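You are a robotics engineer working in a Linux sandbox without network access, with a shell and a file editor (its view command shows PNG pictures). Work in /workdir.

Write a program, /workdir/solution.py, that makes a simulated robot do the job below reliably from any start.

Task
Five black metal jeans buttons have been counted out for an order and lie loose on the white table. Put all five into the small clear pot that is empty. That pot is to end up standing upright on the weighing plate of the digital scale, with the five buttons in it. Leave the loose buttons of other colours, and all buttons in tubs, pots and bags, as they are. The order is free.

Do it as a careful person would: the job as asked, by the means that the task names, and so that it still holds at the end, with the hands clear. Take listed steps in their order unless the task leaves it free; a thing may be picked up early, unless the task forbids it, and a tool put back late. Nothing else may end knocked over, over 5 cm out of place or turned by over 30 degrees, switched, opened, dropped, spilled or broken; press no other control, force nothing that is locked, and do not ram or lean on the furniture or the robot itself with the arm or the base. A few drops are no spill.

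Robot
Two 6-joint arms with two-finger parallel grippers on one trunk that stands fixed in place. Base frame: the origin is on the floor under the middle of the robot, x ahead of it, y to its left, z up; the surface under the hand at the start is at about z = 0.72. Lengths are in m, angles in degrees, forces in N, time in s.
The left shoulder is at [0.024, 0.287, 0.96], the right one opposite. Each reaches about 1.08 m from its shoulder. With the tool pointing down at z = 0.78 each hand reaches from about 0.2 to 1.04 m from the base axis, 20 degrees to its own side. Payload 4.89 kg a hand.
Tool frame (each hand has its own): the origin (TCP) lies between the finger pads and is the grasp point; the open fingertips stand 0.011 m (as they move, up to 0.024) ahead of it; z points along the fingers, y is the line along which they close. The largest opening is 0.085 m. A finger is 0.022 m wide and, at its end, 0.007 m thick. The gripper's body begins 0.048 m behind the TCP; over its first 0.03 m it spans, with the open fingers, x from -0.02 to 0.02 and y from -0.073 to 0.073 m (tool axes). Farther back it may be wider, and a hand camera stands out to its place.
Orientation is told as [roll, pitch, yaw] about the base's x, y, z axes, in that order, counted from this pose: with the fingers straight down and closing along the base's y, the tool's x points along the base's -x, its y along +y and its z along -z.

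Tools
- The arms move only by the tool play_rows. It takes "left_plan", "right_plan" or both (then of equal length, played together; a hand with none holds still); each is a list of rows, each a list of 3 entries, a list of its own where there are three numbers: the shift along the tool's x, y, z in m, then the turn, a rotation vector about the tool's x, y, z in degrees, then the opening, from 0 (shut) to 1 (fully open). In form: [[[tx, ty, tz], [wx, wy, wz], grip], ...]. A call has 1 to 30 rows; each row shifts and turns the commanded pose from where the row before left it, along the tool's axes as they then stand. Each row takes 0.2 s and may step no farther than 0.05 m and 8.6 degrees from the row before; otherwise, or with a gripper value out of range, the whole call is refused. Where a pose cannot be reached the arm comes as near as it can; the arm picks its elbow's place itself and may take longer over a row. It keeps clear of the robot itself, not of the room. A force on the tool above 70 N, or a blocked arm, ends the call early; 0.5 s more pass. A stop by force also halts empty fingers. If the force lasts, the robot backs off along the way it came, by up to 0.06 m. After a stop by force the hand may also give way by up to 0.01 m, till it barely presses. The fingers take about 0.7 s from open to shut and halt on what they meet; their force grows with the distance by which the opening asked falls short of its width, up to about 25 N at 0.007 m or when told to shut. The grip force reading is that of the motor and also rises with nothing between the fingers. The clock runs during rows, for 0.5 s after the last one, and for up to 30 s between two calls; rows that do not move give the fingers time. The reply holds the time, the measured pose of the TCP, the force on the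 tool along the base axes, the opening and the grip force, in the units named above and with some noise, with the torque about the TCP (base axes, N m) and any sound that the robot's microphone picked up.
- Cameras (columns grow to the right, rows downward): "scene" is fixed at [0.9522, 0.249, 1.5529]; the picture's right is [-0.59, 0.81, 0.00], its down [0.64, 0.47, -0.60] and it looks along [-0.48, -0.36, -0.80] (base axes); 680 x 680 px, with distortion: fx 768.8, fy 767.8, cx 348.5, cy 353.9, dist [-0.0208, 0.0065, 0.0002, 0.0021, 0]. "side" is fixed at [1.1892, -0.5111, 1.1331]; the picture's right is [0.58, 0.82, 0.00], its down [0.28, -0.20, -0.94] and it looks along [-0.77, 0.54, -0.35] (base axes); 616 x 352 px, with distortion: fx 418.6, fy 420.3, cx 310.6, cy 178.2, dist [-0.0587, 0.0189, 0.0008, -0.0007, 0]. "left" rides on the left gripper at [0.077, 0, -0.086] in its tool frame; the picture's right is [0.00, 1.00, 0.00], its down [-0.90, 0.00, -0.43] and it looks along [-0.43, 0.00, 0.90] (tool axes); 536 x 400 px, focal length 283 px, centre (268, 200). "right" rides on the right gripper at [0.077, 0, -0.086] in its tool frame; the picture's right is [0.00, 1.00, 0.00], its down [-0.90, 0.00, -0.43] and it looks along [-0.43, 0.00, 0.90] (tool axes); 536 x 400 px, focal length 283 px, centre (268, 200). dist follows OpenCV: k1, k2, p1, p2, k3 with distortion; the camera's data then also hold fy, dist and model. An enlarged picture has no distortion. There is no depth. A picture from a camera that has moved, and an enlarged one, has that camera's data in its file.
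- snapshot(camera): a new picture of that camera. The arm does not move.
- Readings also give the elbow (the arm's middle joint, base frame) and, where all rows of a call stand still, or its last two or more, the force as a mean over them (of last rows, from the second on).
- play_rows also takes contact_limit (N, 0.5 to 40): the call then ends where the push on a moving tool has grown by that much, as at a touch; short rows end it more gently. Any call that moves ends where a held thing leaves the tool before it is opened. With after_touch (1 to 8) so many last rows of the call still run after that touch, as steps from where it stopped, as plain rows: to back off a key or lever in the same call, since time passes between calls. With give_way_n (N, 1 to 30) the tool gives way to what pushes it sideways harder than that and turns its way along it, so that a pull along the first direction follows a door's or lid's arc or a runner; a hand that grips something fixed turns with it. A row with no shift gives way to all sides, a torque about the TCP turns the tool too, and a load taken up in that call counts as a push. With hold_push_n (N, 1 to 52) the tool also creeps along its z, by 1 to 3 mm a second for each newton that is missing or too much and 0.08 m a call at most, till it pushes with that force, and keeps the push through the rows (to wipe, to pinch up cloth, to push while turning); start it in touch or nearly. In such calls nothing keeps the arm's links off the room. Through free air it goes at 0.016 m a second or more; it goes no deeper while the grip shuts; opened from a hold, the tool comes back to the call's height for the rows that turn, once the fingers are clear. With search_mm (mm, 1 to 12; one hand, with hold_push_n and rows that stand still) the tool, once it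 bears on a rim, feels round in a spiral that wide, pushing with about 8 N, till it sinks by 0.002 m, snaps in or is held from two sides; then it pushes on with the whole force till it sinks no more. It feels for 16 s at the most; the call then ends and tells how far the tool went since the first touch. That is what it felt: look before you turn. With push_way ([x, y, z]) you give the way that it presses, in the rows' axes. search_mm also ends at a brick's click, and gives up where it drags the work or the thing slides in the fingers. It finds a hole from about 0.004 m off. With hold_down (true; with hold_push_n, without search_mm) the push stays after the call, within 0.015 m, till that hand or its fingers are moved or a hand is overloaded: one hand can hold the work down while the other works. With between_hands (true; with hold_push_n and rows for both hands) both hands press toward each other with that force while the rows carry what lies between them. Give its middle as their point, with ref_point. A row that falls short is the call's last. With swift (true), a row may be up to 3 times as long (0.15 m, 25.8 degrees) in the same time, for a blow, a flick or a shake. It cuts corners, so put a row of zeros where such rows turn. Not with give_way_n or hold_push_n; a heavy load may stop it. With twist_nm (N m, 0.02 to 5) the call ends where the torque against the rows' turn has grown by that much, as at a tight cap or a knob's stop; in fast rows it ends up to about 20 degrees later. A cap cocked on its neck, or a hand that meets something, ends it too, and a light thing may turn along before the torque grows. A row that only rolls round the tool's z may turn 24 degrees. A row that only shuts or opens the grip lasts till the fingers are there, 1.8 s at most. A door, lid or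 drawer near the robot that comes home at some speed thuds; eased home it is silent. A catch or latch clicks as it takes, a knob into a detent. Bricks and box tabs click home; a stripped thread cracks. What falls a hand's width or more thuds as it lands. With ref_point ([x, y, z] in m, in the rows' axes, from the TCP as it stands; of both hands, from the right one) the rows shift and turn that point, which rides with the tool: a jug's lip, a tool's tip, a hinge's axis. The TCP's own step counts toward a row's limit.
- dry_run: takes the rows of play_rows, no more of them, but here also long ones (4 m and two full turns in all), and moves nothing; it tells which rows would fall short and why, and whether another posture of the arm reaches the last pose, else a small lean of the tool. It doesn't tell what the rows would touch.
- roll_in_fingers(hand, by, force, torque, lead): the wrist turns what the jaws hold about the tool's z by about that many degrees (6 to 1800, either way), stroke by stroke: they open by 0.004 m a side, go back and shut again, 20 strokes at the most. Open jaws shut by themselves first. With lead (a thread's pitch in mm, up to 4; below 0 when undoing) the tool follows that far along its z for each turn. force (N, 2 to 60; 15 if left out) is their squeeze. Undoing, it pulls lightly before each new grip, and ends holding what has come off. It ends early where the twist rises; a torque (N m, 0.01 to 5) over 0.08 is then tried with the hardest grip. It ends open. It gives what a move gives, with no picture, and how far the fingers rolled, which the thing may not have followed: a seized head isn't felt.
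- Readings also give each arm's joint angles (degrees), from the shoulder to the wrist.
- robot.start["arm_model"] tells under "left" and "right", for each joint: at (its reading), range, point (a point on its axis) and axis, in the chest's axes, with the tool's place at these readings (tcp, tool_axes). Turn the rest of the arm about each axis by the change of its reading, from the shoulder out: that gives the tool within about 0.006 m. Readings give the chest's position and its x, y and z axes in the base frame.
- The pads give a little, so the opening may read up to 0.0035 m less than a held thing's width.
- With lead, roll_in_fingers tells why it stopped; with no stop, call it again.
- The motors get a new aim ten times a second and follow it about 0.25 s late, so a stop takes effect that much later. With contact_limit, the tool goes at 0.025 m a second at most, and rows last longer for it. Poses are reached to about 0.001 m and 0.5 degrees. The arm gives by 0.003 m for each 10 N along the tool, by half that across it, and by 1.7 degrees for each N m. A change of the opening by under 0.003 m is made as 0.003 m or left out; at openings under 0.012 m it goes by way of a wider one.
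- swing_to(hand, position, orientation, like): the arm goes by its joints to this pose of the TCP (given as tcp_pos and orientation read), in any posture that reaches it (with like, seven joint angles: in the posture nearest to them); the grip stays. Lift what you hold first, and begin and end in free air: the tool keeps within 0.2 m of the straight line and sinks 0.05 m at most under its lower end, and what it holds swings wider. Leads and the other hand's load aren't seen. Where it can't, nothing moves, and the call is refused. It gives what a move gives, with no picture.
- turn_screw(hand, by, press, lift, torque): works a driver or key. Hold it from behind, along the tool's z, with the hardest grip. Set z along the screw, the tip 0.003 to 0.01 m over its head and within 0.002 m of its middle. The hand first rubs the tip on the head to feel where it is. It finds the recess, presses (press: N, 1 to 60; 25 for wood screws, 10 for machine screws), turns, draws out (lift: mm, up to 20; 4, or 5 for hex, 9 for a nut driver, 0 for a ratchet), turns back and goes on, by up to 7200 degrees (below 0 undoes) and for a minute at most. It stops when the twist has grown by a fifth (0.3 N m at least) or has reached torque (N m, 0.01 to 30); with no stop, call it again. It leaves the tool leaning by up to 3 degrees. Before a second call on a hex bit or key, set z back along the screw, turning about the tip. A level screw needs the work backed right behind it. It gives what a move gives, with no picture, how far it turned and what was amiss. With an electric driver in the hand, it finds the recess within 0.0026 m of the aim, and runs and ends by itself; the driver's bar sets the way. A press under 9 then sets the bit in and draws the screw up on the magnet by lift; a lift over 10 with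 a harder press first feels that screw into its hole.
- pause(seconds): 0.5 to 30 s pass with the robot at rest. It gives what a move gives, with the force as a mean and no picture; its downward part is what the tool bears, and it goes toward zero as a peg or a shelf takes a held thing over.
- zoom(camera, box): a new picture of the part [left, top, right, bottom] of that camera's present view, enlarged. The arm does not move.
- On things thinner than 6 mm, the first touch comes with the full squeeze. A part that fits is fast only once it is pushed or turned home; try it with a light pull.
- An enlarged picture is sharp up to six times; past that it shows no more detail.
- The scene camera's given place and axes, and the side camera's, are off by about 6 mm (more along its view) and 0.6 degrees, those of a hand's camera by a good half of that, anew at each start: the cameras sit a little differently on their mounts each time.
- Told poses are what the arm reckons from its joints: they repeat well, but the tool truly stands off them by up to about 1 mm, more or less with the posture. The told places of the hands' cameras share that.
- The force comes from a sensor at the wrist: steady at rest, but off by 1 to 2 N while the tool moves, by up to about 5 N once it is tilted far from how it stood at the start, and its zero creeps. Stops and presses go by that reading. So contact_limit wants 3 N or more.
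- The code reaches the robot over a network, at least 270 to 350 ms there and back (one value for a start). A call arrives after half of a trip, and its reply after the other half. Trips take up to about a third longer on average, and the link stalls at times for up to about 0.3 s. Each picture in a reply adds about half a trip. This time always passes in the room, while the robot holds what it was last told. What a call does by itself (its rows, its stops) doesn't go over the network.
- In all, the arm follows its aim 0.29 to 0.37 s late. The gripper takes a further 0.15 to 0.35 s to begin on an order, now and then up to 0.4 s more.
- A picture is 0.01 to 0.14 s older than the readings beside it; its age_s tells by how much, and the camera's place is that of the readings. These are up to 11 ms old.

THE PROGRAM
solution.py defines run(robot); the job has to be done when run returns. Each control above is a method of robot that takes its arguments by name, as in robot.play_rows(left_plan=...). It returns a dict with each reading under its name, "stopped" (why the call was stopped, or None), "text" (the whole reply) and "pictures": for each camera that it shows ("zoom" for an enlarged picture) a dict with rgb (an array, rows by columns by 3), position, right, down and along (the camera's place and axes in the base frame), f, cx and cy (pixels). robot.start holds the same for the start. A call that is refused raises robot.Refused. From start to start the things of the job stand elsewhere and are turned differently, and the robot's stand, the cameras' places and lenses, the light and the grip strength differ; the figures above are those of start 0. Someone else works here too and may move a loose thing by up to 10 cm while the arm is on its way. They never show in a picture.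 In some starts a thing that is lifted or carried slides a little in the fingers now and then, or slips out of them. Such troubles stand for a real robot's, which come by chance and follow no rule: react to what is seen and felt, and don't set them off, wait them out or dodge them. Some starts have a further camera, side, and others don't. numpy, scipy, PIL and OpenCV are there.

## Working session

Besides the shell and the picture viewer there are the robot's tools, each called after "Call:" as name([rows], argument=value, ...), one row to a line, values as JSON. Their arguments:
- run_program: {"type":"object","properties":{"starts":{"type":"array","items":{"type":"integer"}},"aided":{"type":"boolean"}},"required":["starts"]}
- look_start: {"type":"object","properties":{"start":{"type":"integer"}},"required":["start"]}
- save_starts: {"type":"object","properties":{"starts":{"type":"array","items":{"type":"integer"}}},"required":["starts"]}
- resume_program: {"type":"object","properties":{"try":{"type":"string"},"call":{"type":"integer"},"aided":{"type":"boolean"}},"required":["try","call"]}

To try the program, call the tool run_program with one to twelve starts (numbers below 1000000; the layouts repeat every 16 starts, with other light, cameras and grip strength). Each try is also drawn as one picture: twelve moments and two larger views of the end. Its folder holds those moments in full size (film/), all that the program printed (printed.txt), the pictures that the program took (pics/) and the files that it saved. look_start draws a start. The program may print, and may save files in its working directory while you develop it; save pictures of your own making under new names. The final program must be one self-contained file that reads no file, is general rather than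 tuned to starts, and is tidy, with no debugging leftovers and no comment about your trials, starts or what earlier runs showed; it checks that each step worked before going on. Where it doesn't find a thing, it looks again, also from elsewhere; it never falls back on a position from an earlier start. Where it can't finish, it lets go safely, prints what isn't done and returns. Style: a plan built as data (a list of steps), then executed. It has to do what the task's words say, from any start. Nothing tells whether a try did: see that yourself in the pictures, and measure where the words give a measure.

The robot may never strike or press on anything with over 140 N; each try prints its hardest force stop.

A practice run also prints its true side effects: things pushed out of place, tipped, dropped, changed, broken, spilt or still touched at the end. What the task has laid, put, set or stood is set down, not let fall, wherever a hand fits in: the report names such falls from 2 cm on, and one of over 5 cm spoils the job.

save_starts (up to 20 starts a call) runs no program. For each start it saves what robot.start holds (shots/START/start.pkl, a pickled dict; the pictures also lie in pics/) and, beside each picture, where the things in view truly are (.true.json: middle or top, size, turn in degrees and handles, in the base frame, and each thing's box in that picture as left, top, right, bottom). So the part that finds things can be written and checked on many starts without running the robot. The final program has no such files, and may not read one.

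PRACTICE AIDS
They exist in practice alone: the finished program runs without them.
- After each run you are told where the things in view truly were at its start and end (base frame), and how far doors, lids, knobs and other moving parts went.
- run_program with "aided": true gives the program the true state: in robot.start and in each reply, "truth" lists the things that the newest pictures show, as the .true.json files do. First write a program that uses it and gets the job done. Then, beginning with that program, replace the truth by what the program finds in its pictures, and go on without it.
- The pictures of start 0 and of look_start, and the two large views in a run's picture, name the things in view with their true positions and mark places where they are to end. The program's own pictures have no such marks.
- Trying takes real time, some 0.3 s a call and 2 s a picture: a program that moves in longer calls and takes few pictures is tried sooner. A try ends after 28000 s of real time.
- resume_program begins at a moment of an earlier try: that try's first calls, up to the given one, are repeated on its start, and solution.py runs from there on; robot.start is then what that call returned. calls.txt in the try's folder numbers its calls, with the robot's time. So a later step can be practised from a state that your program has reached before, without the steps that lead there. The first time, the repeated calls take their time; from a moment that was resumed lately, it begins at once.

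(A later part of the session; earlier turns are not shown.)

```bash
cd /workdir; ls runs runs/*3_start0 runs/*3_start0/pics; cat runs/003_start0/printed.txt | grep -v "^left\|^chest\|elbow\|moment"; cat runs/003_start0/calls.txt | cut -c1-150 | head
```

```text
runs:
002_start0
003_start0

runs/003_start0:
calls.txt
film
film.png
log.pkl
pics
printed.txt
solution.py

runs/003_start0/pics:
000_left.json
000_left.png
000_right.json
000_right.png
000_scene.json
000_scene.png
000_side.json
000_side.png
003_right.json
003_right.png
006_right.json
006_right.png
007_zoom.json
007_zoom.png
009_right.json
009_right.png
012_right.json
012_right.png
014_right.json
014_right.png
015_zoom.json
015_zoom.png
018_right.json
018_right.png
020_right.json
020_right.png
021_zoom.json
021_zoom.png
027_right.json
027_right.png
033_right.json
033_right.png
039_right.json
039_right.png
045_right.json
045_right.png
049_zoom.json
049_zoom.png
move [0.45 0.45 1.05] [0, 0, 0] -> [0.4495, 0.4499, 1.0504] [-0.2, -0.1, 0.0] [0.0, -0.2, -0.3] 0.0851 None [] 2.5 12.38
t: 2.5
right_tcp_pos: [0.4867, -0.2768, 1.0668]
right_orientation: [0.0, 0.0, 0.0]
right_contact_force: [0.5, 0.4, -0.3]
right_grip_width: 0.0851
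right_grasp_force: 0.1
right_joint angles: [1.2, -7.5, 0.0, 108.2, 100.7, 90.0, 1.2]
move [ 0.56 -0.05  1.05] [0, 25, 0] -> [0.5602, -0.0497, 1.05] [-0.2, 24.9, 0.2] [0.2, 0.1, -0.6] 0.0851 None [] 4.7 9.56
over ['stopped', 'text', 'taken', 'truth', 'pictures'] ['right']
move [0.75 0.   1.  ] [0, 15, 0] -> [0.7502, 0.0002, 0.9999] [0.0, 15.0, -0.1] [0.5, 0.5, 0.1] 0.0851 None [] 7.3 8.44
scale ['stopped', 'text', 'taken', 'truth', 'pictures'] ['right']
scalez ['stopped', 'text', '2.00 times; it has an f, cx and cy of its own', 'truth', 'pictures'] {'position': array([ 6.977e-01, -5.000e-04,  1.102e+00]), 'right': array([ 0.0011,  1.    , -0.0019]), 'down': array([ 9.834e-01, -8.000e-04,  1.818e-01]), 'along': array([ 0.1818, -0.002 , -0.9834]), 'f': 566.8, 'cx': 268.0, 'cy': 300.0, 'age_s': 0.036, 'rgb': (400, 536, 3)}
move [ 0.574 -0.128  0.9  ] [0, 0, 0] -> [0.5736, -0.1279, 0.8999] [0.0, -0.1, 0.0] [0.5, -0.1, -0.3] 0.0851 None [] 10.4 10.95
pot90 ['stopped', 'text', 'taken', 'truth', 'pictures'] ['right']
move [ 0.529 -0.128  0.82 ] [0, 0, 0] -> [0.5289, -0.1285, 0.8198] [-0.1, 0.1, 0.0] [0.2, 0.1, -0.3] 0.0851 None [] 12.4 5.64
pot82 ['stopped', 'text', 'taken', 'truth', 'pictures'] ['right']
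move [ 0.45  -0.128  0.8  ] [0, -40, 0] -> [0.4501, -0.1284, 0.7996] [0.0, -39.8, 0.1] [-1.6, -1.4, 0.0] 0.0851 None [] 14.8 9.34
potside ['stopped', 'text', 'taken', 'truth', 'pictures'] ['right']
potsidez ['stopped', 'text', '2.00 times; it has an f, cx and cy of its own', 'truth', 'pictures'] {'position': array([ 0.3358, -0.1286,  0.8155]), 'right': array([-8.0e-04,  1.0e+00, -2.8e-03]), 'down': array([0.4175, 0.0028, 0.9086]), 'along': array([ 9.086e-01, -5.000e-04, -4.175e-01]), 'f': 566.8, 'cx': 268.0, 'cy': 200.0, 'age_s': 0.015, 'rgb': (400, 536, 3)}
move [ 0.452 -0.036  0.85 ] [0, 0, 0] -> [0.4515, -0.0359, 0.8496] [0.0, 0.0, 0.0] [0.0, -0.2, -0.1] 0.0344 None [] 17.7 7.88
b85 ['stopped', 'text', 'taken', 'truth', 'pictures'] ['right']
move [ 0.452 -0.036  0.78 ] [0, 0, 0] -> [0.4516, -0.036, 0.7799] [0.0, 0.1, 0.0] [0.6, -0.3, 0.3] 0.0344 None [] 19.5 3.2
b78 ['stopped', 'text', 'taken', 'truth', 'pictures'] ['right']
bz ['stopped', 'text', '5.00 times; it has an f, cx and cy of its own', 'truth', 'pictures'] {'position': array([ 0.3745, -0.0369,  0.8651]), 'right': array([-2.e-04,  1.e+00, -6.e-04]), 'down': array([9.028e-01, 4.000e-04, 4.301e-01]), 'along': array([ 4.301e-01, -5.000e-04, -9.028e-01]), 'f': 1417.0, 'cx': 268.0, 'cy': 200.0, 'age_s': 0.03, 'rgb': (400, 536, 3)}
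move [ 0.4   -0.036  0.78 ] [0, 0, 0] -> [0.4, -0.036, 0.7795] [0.1, -0.1, 0.0] [0.4, 0.1, -0.5] 0.0344 None [] 21.7 3.44
move [ 0.4   -0.036  0.755] [0, 0, 0] -> [0.3997, -0.0362, 0.7551] [0.1, 0.0, 0.0] [-0.2, 0.1, 0.1] 0.0304 None [] 23.6 3.03
move [ 0.4   -0.036  0.72 ] [0, 0, 0] -> [0.3997, -0.0364, 0.7441] [0.0, 0.0, 0.0] [0.3, 0.5, 0.9] 0.0304 stopped in row 6 (right hand): the force on the tool changed by as much as was asked; the commanded pose now lies on the row's line, as far along as the tool got [] 25.6 7.89
t: 25.6
right_tcp_pos: [0.3997, -0.0364, 0.7441]
right_orientation: [0.0, 0.0, 0.0]
right_contact_force: [0.3, 0.5, 0.9]
right_grip_width: 0.0304
right_grasp_force: 0.1
right_joint angles: [33.3, 29.3, 0.0, 122.3, 151.5, 90.0, 33.3]
right joints allow a turn about the tool's z of: [140.0, -200.0]
stopped in row 6 (right hand): the force on the tool changed by as much as was asked; the commanded pose now lies on the row's line, as far along as the tool got
t: 26.9
right_tcp_pos: [0.3997, -0.0364, 0.7442]
right_orientation: [0.1, 0.0, 0.0]
right_contact_force: [0.5, 0.4, 0.7]
right_mean force: [0.4, 0.37, 0.43]
right_grip_width: 0.0304
right_grasp_force: 0.1
right_joint angles: [33.3, 29.3, 0.0, 122.3, 151.6, 89.9, 33.3]
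touch0.35 ['stopped', 'text', 'taken', 'truth', 'pictures'] ['right']
move [ 0.4   -0.036  0.755] [0, 0, 0] -> [0.4003, -0.0358, 0.7548] [0.1, 0.0, 0.0] [0.1, -0.2, -0.4] 0.0304 None [] 28.5 3.47
move [ 0.4   -0.036  0.755] [0, 0, 0] -> [0.4003, -0.0358, 0.7549] [0.1, 0.0, 0.0] [0.0, -0.3, -0.7] 0.0173 None [] 29.9 1.53
move [ 0.4   -0.036  0.72 ] [0, 0, 0] -> [0.4003, -0.0357, 0.7446] [0.0, 0.0, 0.0] [0.7, -0.2, 0.4] 0.0173 stopped in row 6 (right hand): the force on the tool changed by as much as was asked; the commanded pose now lies on the row's line, as far along as the tool got [] 31.9 8.91
t: 31.9
right_tcp_pos: [0.4003, -0.0357, 0.7446]
right_orientation: [0.0, 0.0, 0.0]
right_contact_force: [0.7, -0.2, 0.4]
right_grip_width: 0.0173
right_grasp_force: 0.0
right_joint angles: [33.3, 29.2, 0.0, 122.1, 151.4, 90.0, 33.3]
right joints allow a turn about the tool's z of: [140.0, -200.0]
stopped in row 6 (right hand): the force on the tool changed by as much as was asked; the commanded pose now lies on the row's line, as far along as the tool got
t: 33.2
right_tcp_pos: [0.4003, -0.0357, 0.7447]
right_orientation: [0.1, 0.0, 0.0]
right_contact_force: [0.4, -0.4, 0.5]
right_mean force: [0.28, -0.16, 0.37]
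right_grip_width: 0.0173
right_grasp_force: 0.1
right_joint angles: [33.3, 29.2, 0.0, 122.1, 151.4, 89.9, 33.3]
touch0.2 ['stopped', 'text', 'taken', 'truth', 'pictures'] ['right']
move [ 0.4   -0.036  0.755] [0, 0, 0] -> [0.3994, -0.0363, 0.755] [0.1, 0.0, 0.0] [0.0, 0.3, -0.3] 0.0173 None [] 34.8 2.27
move [ 0.4   -0.036  0.755] [0, 0, 0] -> [0.3996, -0.0362, 0.7552] [0.1, 0.0, 0.0] [0.1, 0.0, -0.3] 0.0 None [] 36.4 1.59
move [ 0.4   -0.036  0.72 ] [0, 0, 0] -> [0.3997, -0.036, 0.7445] [0.1, 0.0, 0.0] [0.2, 0.2, 1.0] 0.0 stopped in row 6 (right hand): the force on the tool changed by as much as was asked; the commanded pose now lies on the row's line, as far along as the tool got [] 38.4 6.33
t: 38.4
right_tcp_pos: [0.3997, -0.036, 0.7445]
right_orientation: [0.1, 0.0, 0.0]
right_contact_force: [0.2, 0.2, 1.0]
right_grip_width: 0.0
right_grasp_force: 17.9
right_joint angles: [33.3, 29.2, 0.0, 122.3, 151.5, 89.9, 33.3]
right joints allow a turn about the tool's z of: [140.0, -200.0]
stopped in row 6 (right hand): the force on the tool changed by as much as was asked; the commanded pose now lies on the row's line, as far along as the tool got
t: 39.7
right_tcp_pos: [0.3997, -0.036, 0.7445]
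right_orientation: [0.1, 0.0, 0.0]
right_contact_force: [0.2, 0.1, 0.8]
right_mean force: [0.17, 0.02, 0.66]
right_grip_width: 0.0
right_grasp_force: 18.7
right_joint angles: [33.3, 29.2, 0.0, 122.3, 151.5, 89.9, 33.3]
touch0 ['stopped', 'text', 'taken', 'truth', 'pictures'] ['right']
move [ 0.4   -0.036  0.755] [0, 0, 0] -> [0.4003, -0.0358, 0.7548] [0.1, 0.0, 0.0] [0.1, 0.4, -0.6] 0.0 None [] 41.3 3.18
move [ 0.4   -0.036  0.755] [0, 0, 0] -> [0.4004, -0.0358, 0.7549] [0.1, 0.0, 0.0] [0.0, 0.1, -0.8] 0.0851 None [] 43.5 1.57
move [ 0.4   -0.036  0.72 ] [0, 0, 0] -> [0.4008, -0.0355, 0.7315] [0.0, 0.0, 0.0] [0.3, 0.5, 1.2] 0.0851 stopped in row 11 (right hand): the force on the tool changed by as much as was asked; the commanded pose now lies on the row's line, as far along as the tool got [] 46.4 11.07
t: 46.4
right_tcp_pos: [0.4008, -0.0355, 0.7315]
right_orientation: [0.0, 0.0, 0.0]
right_contact_force: [0.3, 0.5, 1.2]
right_grip_width: 0.0851
right_grasp_force: 0.2
right_joint angles: [33.3, 31.1, 0.0, 122.2, 153.3, 90.0, 33.3]
right joints allow a turn about the tool's z of: [140.0, -200.0]
stopped in row 11 (right hand): the force on the tool changed by as much as was asked; the commanded pose now lies on the row's line, as far along as the tool got
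t: 47.7
right_tcp_pos: [0.4008, -0.0356, 0.7315]
right_orientation: [0.0, 0.0, 0.0]
right_contact_force: [0.4, 0.4, 1.0]
right_mean force: [0.33, 0.25, 1.08]
right_grip_width: 0.0851
right_grasp_force: 0.0
right_joint angles: [33.3, 31.1, 0.0, 122.2, 153.3, 90.0, 33.3]
touch1 ['stopped', 'text', 'taken', 'truth', 'pictures'] ['right']
move [ 0.4   -0.036  0.755] [0, 0, 0] -> [0.3989, -0.0366, 0.7548] [0.1, 0.0, 0.0] [0.1, 0.0, -0.3] 0.0851 None [] 49.3 2.37
move [ 0.4   -0.036  0.9  ] [0, 0, 0] -> [0.3991, -0.0367, 0.8997] [0.1, 0.0, 0.0] [-0.3, -0.2, -0.4] 0.0851 None [] 51.0 6.19
sidez ['stopped', 'text', '5.04 times; it has an f, cx and cy of its own', 'truth', 'pictures'] {'position': array([ 1.1892, -0.5111,  1.1331]), 'right': array([0.5781, 0.816 , 0.    ]), 'down': array([ 0.2837, -0.201 , -0.9376]), 'along': array([-0.7651,  0.542 , -0.3477]), 'f': 2111.2, 'cx': 361.5, 'cy': -109.7, 'age_s': 0.068, 'rgb': (353, 616, 3)}
1 2.5 s play_rows
2 4.7 s play_rows
3 5.0 s snapshot
4 7.3 s play_rows
5 7.6 s snapshot
6 8.0 s zoom
7 10.4 s play_rows
8 10.7 s snapshot
9 12.4 s play_rows
10 12.7 s snapshot
```

```bash
cd /workdir; cat > dev/tile.py <<'E'
import sys,cv2,numpy as np,os
def tile(ims,cols,labels=None):
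    h=max(i.shape[0] for i in ims); w=max(i.shape[1] for i in ims)
    rows=-(-len(ims)//cols); c=np.zeros((rows*h,cols*w,3),np.uint8)
    for k,i in enumerate(ims):
        if i.ndim==2: i=np.dstack([i]*3)
        y,x=k//cols*h,k%cols*w; c[y:y+i.shape[0],x:x+i.shape[1]]=i
        if labels: cv2.putText(c,str(labels[k]),(x+4,y+16),0,.55,(0,0,255),2)
    return c
if __name__=='__main__':
    out,cols=sys.argv[1],int(sys.argv[2]); fs=sys.argv[3:]
    cv2.imwrite(out,tile([cv2.imread(f) for f in fs],cols,[os.path.basename(f)[:-4] for f in fs]))
E
python3 dev/tile.py view/a.png 3 $(ls runs/003_start0/pics/*.png | tail -n +5)
```

```text
(no output)
```

View /workdir/view/a.png

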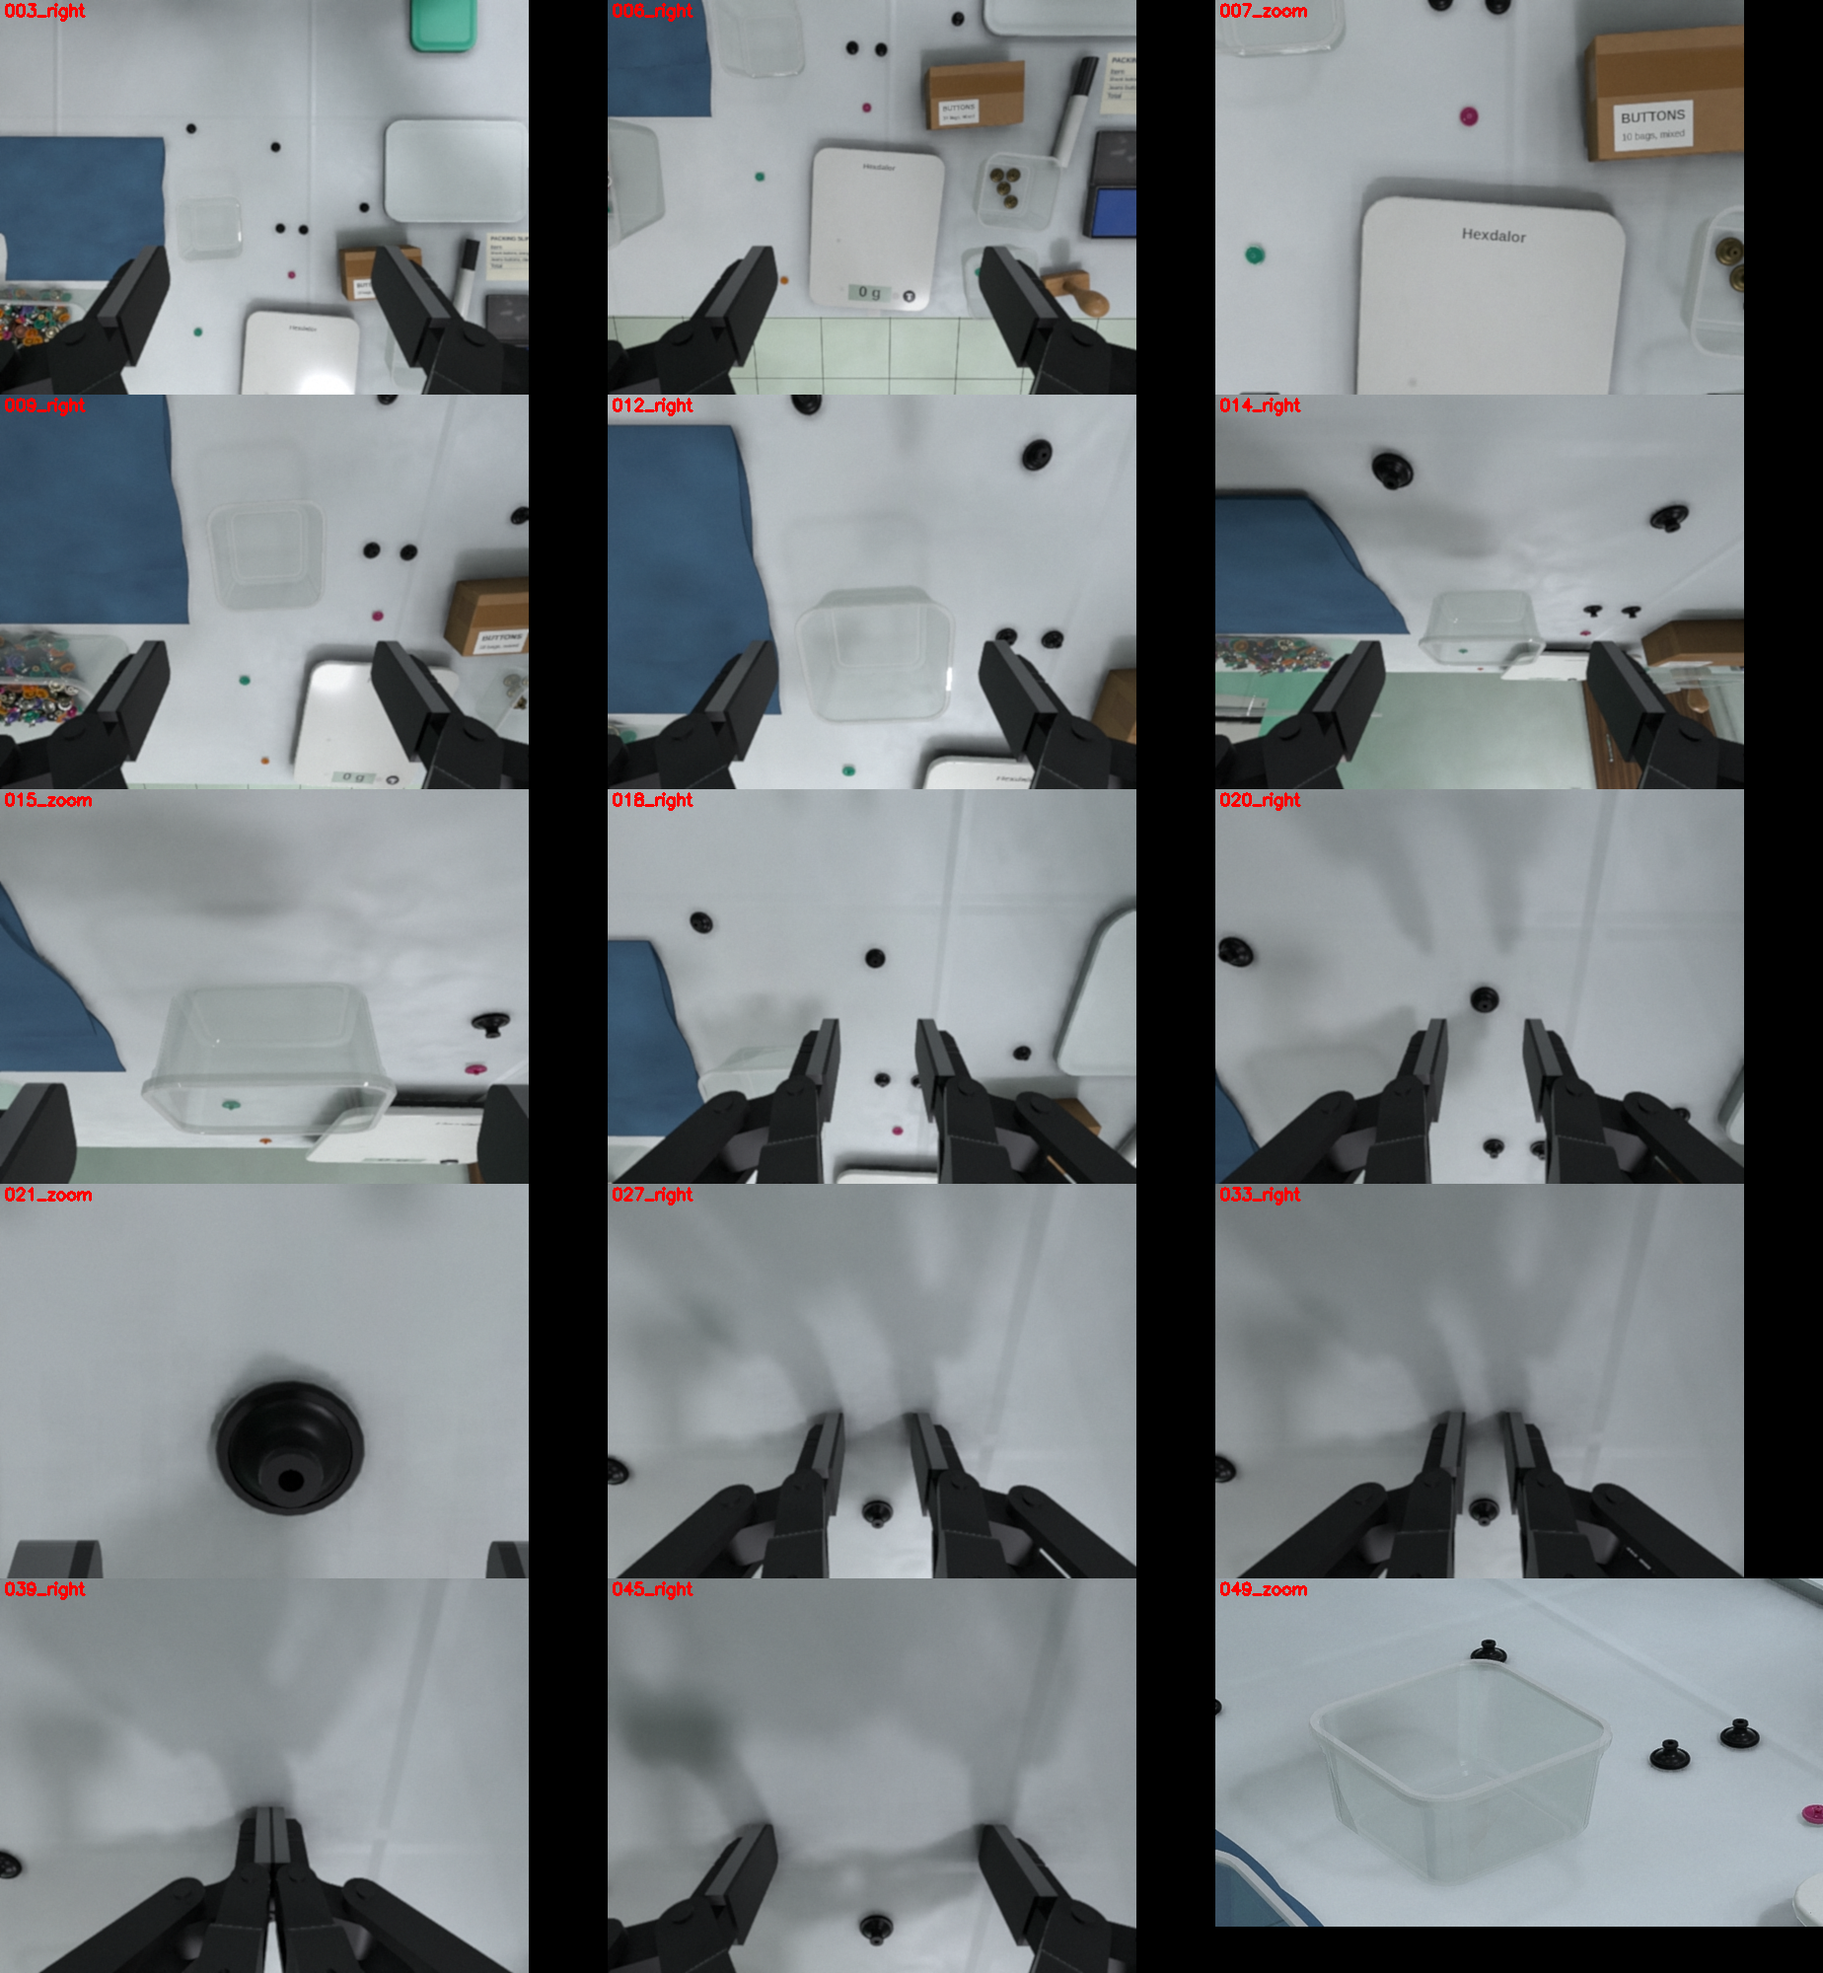

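```bash
cd /workdir; cat > solution.py <<'E'
import numpy as np, pickle, time
from scipy.spatial.transform import Rotation as Rot
R0=np.diag([-1.,1.,-1.]); TZ=.72; TIP=.0245
def Rof(o): return Rot.from_euler('xyz',o,degrees=True).as_matrix()@R0
def unit(a): return np.array([np.cos(np.radians(a)),np.sin(np.radians(a))])
class Arm:
    def __init__(s,robot,side):
        s.r=robot; s.side=side; s.p=np.array(robot.start[side+'_tcp_pos']); s.R=Rof(robot.start[side+'_orientation']); s.g=1.; s.rows=[]
    def to(s,tip,R=None,g=None,step=.045):
        R=s.R if R is None else R
        p=np.array(tip,float)-TIP*R[:,2]
        if g is not None: s.g=g/.085
        rv=Rot.from_matrix(s.R.T@R).as_rotvec(degrees=True)
        n=int(max(1,np.ceil(np.linalg.norm(p-s.p)/step),np.ceil(np.linalg.norm(rv)/8.4)))
        Rc=s.R
        for i in range(n):
            s.rows.append([list(map(float,Rc.T@(p-s.p)/n)),list(map(float,rv/n)),s.g]); Rc=Rc@Rot.from_rotvec(rv/n,degrees=True).as_matrix()
        s.p=p;s.R=R; return s
    def grip(s,g=None,n=1):
        if g is not None: s.g=g/.085
        s.rows+= [[[0,0,0],[0,0,0],s.g]]*n; return s
    def go(s,name='',**kw):
        rows,s.rows=s.rows,[]
        t=time.time()
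        for i in range(0,len(rows),30):
            r=s.r.play_rows(**{s.side+'_plan':rows[i:i+30]},**kw)
            if r['stopped']: break
        print(name,np.round(s.p,4),'->',r[s.side+'_tcp_pos'],r[s.side+'_orientation'],r[s.side+'_contact_force'],r[s.side+'_grip_width'],r[s.side+'_grasp_force'],r['stopped'],r['t'],round(time.time()-t,2),{k:v for k,v in r.items() if 'sound' in k or 'heard' in k})
        if r['stopped']: s.p=np.array(r[s.side+'_tcp_pos']); s.R=Rof(r[s.side+'_orientation'])
        s.last=r
        return r
def run(robot):
    A=Arm(robot,'right'); L=Arm(robot,'left')
    log=[]
    def snap(c,name):
        r=robot.snapshot(camera=c); r['pose']={k:A.last[k] for k in ('right_tcp_pos','right_orientation','right_grip_width')}; log.append((name,r)); return r['truth']
    def named(T,n): return [t for t in T if t['name']==n]
    L.to([.45,.40,1.0]).go('park')
    A.to([.58,-.05,1.03],Rof([0,15,0])).go('s1'); T=snap('right','s1')
    A.to([.62,-.12,1.0],Rof([0,10,80])).go('s2'); T=snap('right','s2')
    pan=named(T,'digital scale pan')[0]
    A.to([pan['top'][0]-.12,pan['top'][1]-.06,.98],Rof([0,0,25])).go('s3'); snap('right','s3')
    spots=[(0,0),(0,.021),(0,-.021),(90,.021),(90,-.021)]
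    for tries in range(9):
        T=snap('scene','scene')
        pot=named(T,'weighing pot')
        if pot: P=pot[0]
        pc=np.array(P['centre'][:2])
        B=[t for t in named(T,'17 mm jeans button') if t['centre'][1]>-.3]
        inn=[t for t in B if np.linalg.norm(t['centre'][:2]-pc)<.045]; out=[t for t in B if t not in inn]
        print('in',[(t['centre'],t['tilt']) for t in inn],'out',[(t['centre'],t['tilt']) for t in out],P)
        if not out: break
        b=np.array(out[0]['centre'][:2])
        others=[np.array(t['centre'][:2]) for t in T if 'centre' in t and t is not out[0]]
        o=min(others,key=lambda o:np.linalg.norm(o-b))-b
        yaw=(np.degrees(np.arctan2(o[1],o[0]))-30+90)%180-90+30
        A.to([*b,TZ+.07],Rof([0,0,yaw]),g=.030).go('hover'); T=snap('right','hover')
        b2=np.array(min(named(T,'17 mm jeans button'),key=lambda t:np.linalg.norm(t['centre'][:2]-b))['centre'][:2])
        if np.linalg.norm(b2-b)>.003: print('MOVED',b,b2); continue
        A.to([*b,TZ+.006],step=.02).go('down'); snap('right','down')
        A.to([*b,TZ-.004],step=.002).to([*b,TZ-.003]).grip(0).go('touch',contact_limit=3,after_touch=2)
        k=5-len(out)
        py=(P['yaw']+15)%90-15+spots[k][0]
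        py=(py-30+90)%180-90+30
        c=pc+unit(py)*spots[k][1]
        r=A.to([*b,TZ+.055],step=.02).grip().to([*c,TZ+.055],Rof([0,0,py]),step=.03).go('carry')
        T=snap('right','carry')
        if r['stopped'] or r['right_grip_width']<.004:
            print('LOST',r['text']); A.grip(.03).to([*A.p[:2],TZ+.1]).go(); snap('right','lost'); continue
        P=named(T,'weighing pot')[0]
        if np.linalg.norm(P['centre'][:2]-pc)>.003:
            print('POT MOVED',P); pc=np.array(P['centre'][:2]); py=(P['yaw']+15)%90-15;c=pc+unit(py)*spots[k][1]; A.to([*c,TZ+.055],Rof([0,0,py])).go('again')
        A.to([*c,TZ+.016],step=.015).go('in')
        A.to([*c,TZ+.0045],step=.004).go('set',contact_limit=3)
        A.grip(.024).to([*c,TZ+.08],step=.02).go('out'); snap('right','out')
    pc=np.array(P['centre'][:2]); n=(P['yaw']-200+45)%90-45+200
    def Rp(n,lean=7): return Rof([lean,0,n-90])
    w=pc+unit(n)*.042
    A.to([*(w+unit(n)*.005),TZ+.08],Rp(n,-7),g=.03).go('pothover'); snap('right','pothover'); print(A.R[:,2],unit(n))
    A.to([*w,TZ+.027],step=.01).go('potdown')
    A.grip(0).go('pinch'); print(named(snap('right','pinch'),'weighing pot'))
    A.to([*w,TZ+.027+.033],step=.01).go('lift'); print(named(snap('right','lift'),'weighing pot')); snap('scene','lift')
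    g=np.array(pan['top'][:2])+unit(190)*.042
    A.to([*g,TZ+.06],Rp(190,-7),step=.02).go('carrypot'); print(named(snap('right','carrypot'),'weighing pot'))
    A.to([*g,TZ+.027+.018-.003],step=.002).go('setpot',contact_limit=3); print(named(snap('right','setpot'),'weighing pot'))
    A.grip(.025).to([*(g+unit(190)*.007),TZ+.1],step=.015).go('off'); print(named(snap('right','off'),'weighing pot'))
    A.to([pan['top'][0]-.08,pan['top'][1]-.04,.88],Rof([0,0,25]),g=.085).go('end'); snap('right','end')
    pickle.dump(log,open('log.pkl','wb'))
E
```

```text
(no output)
```

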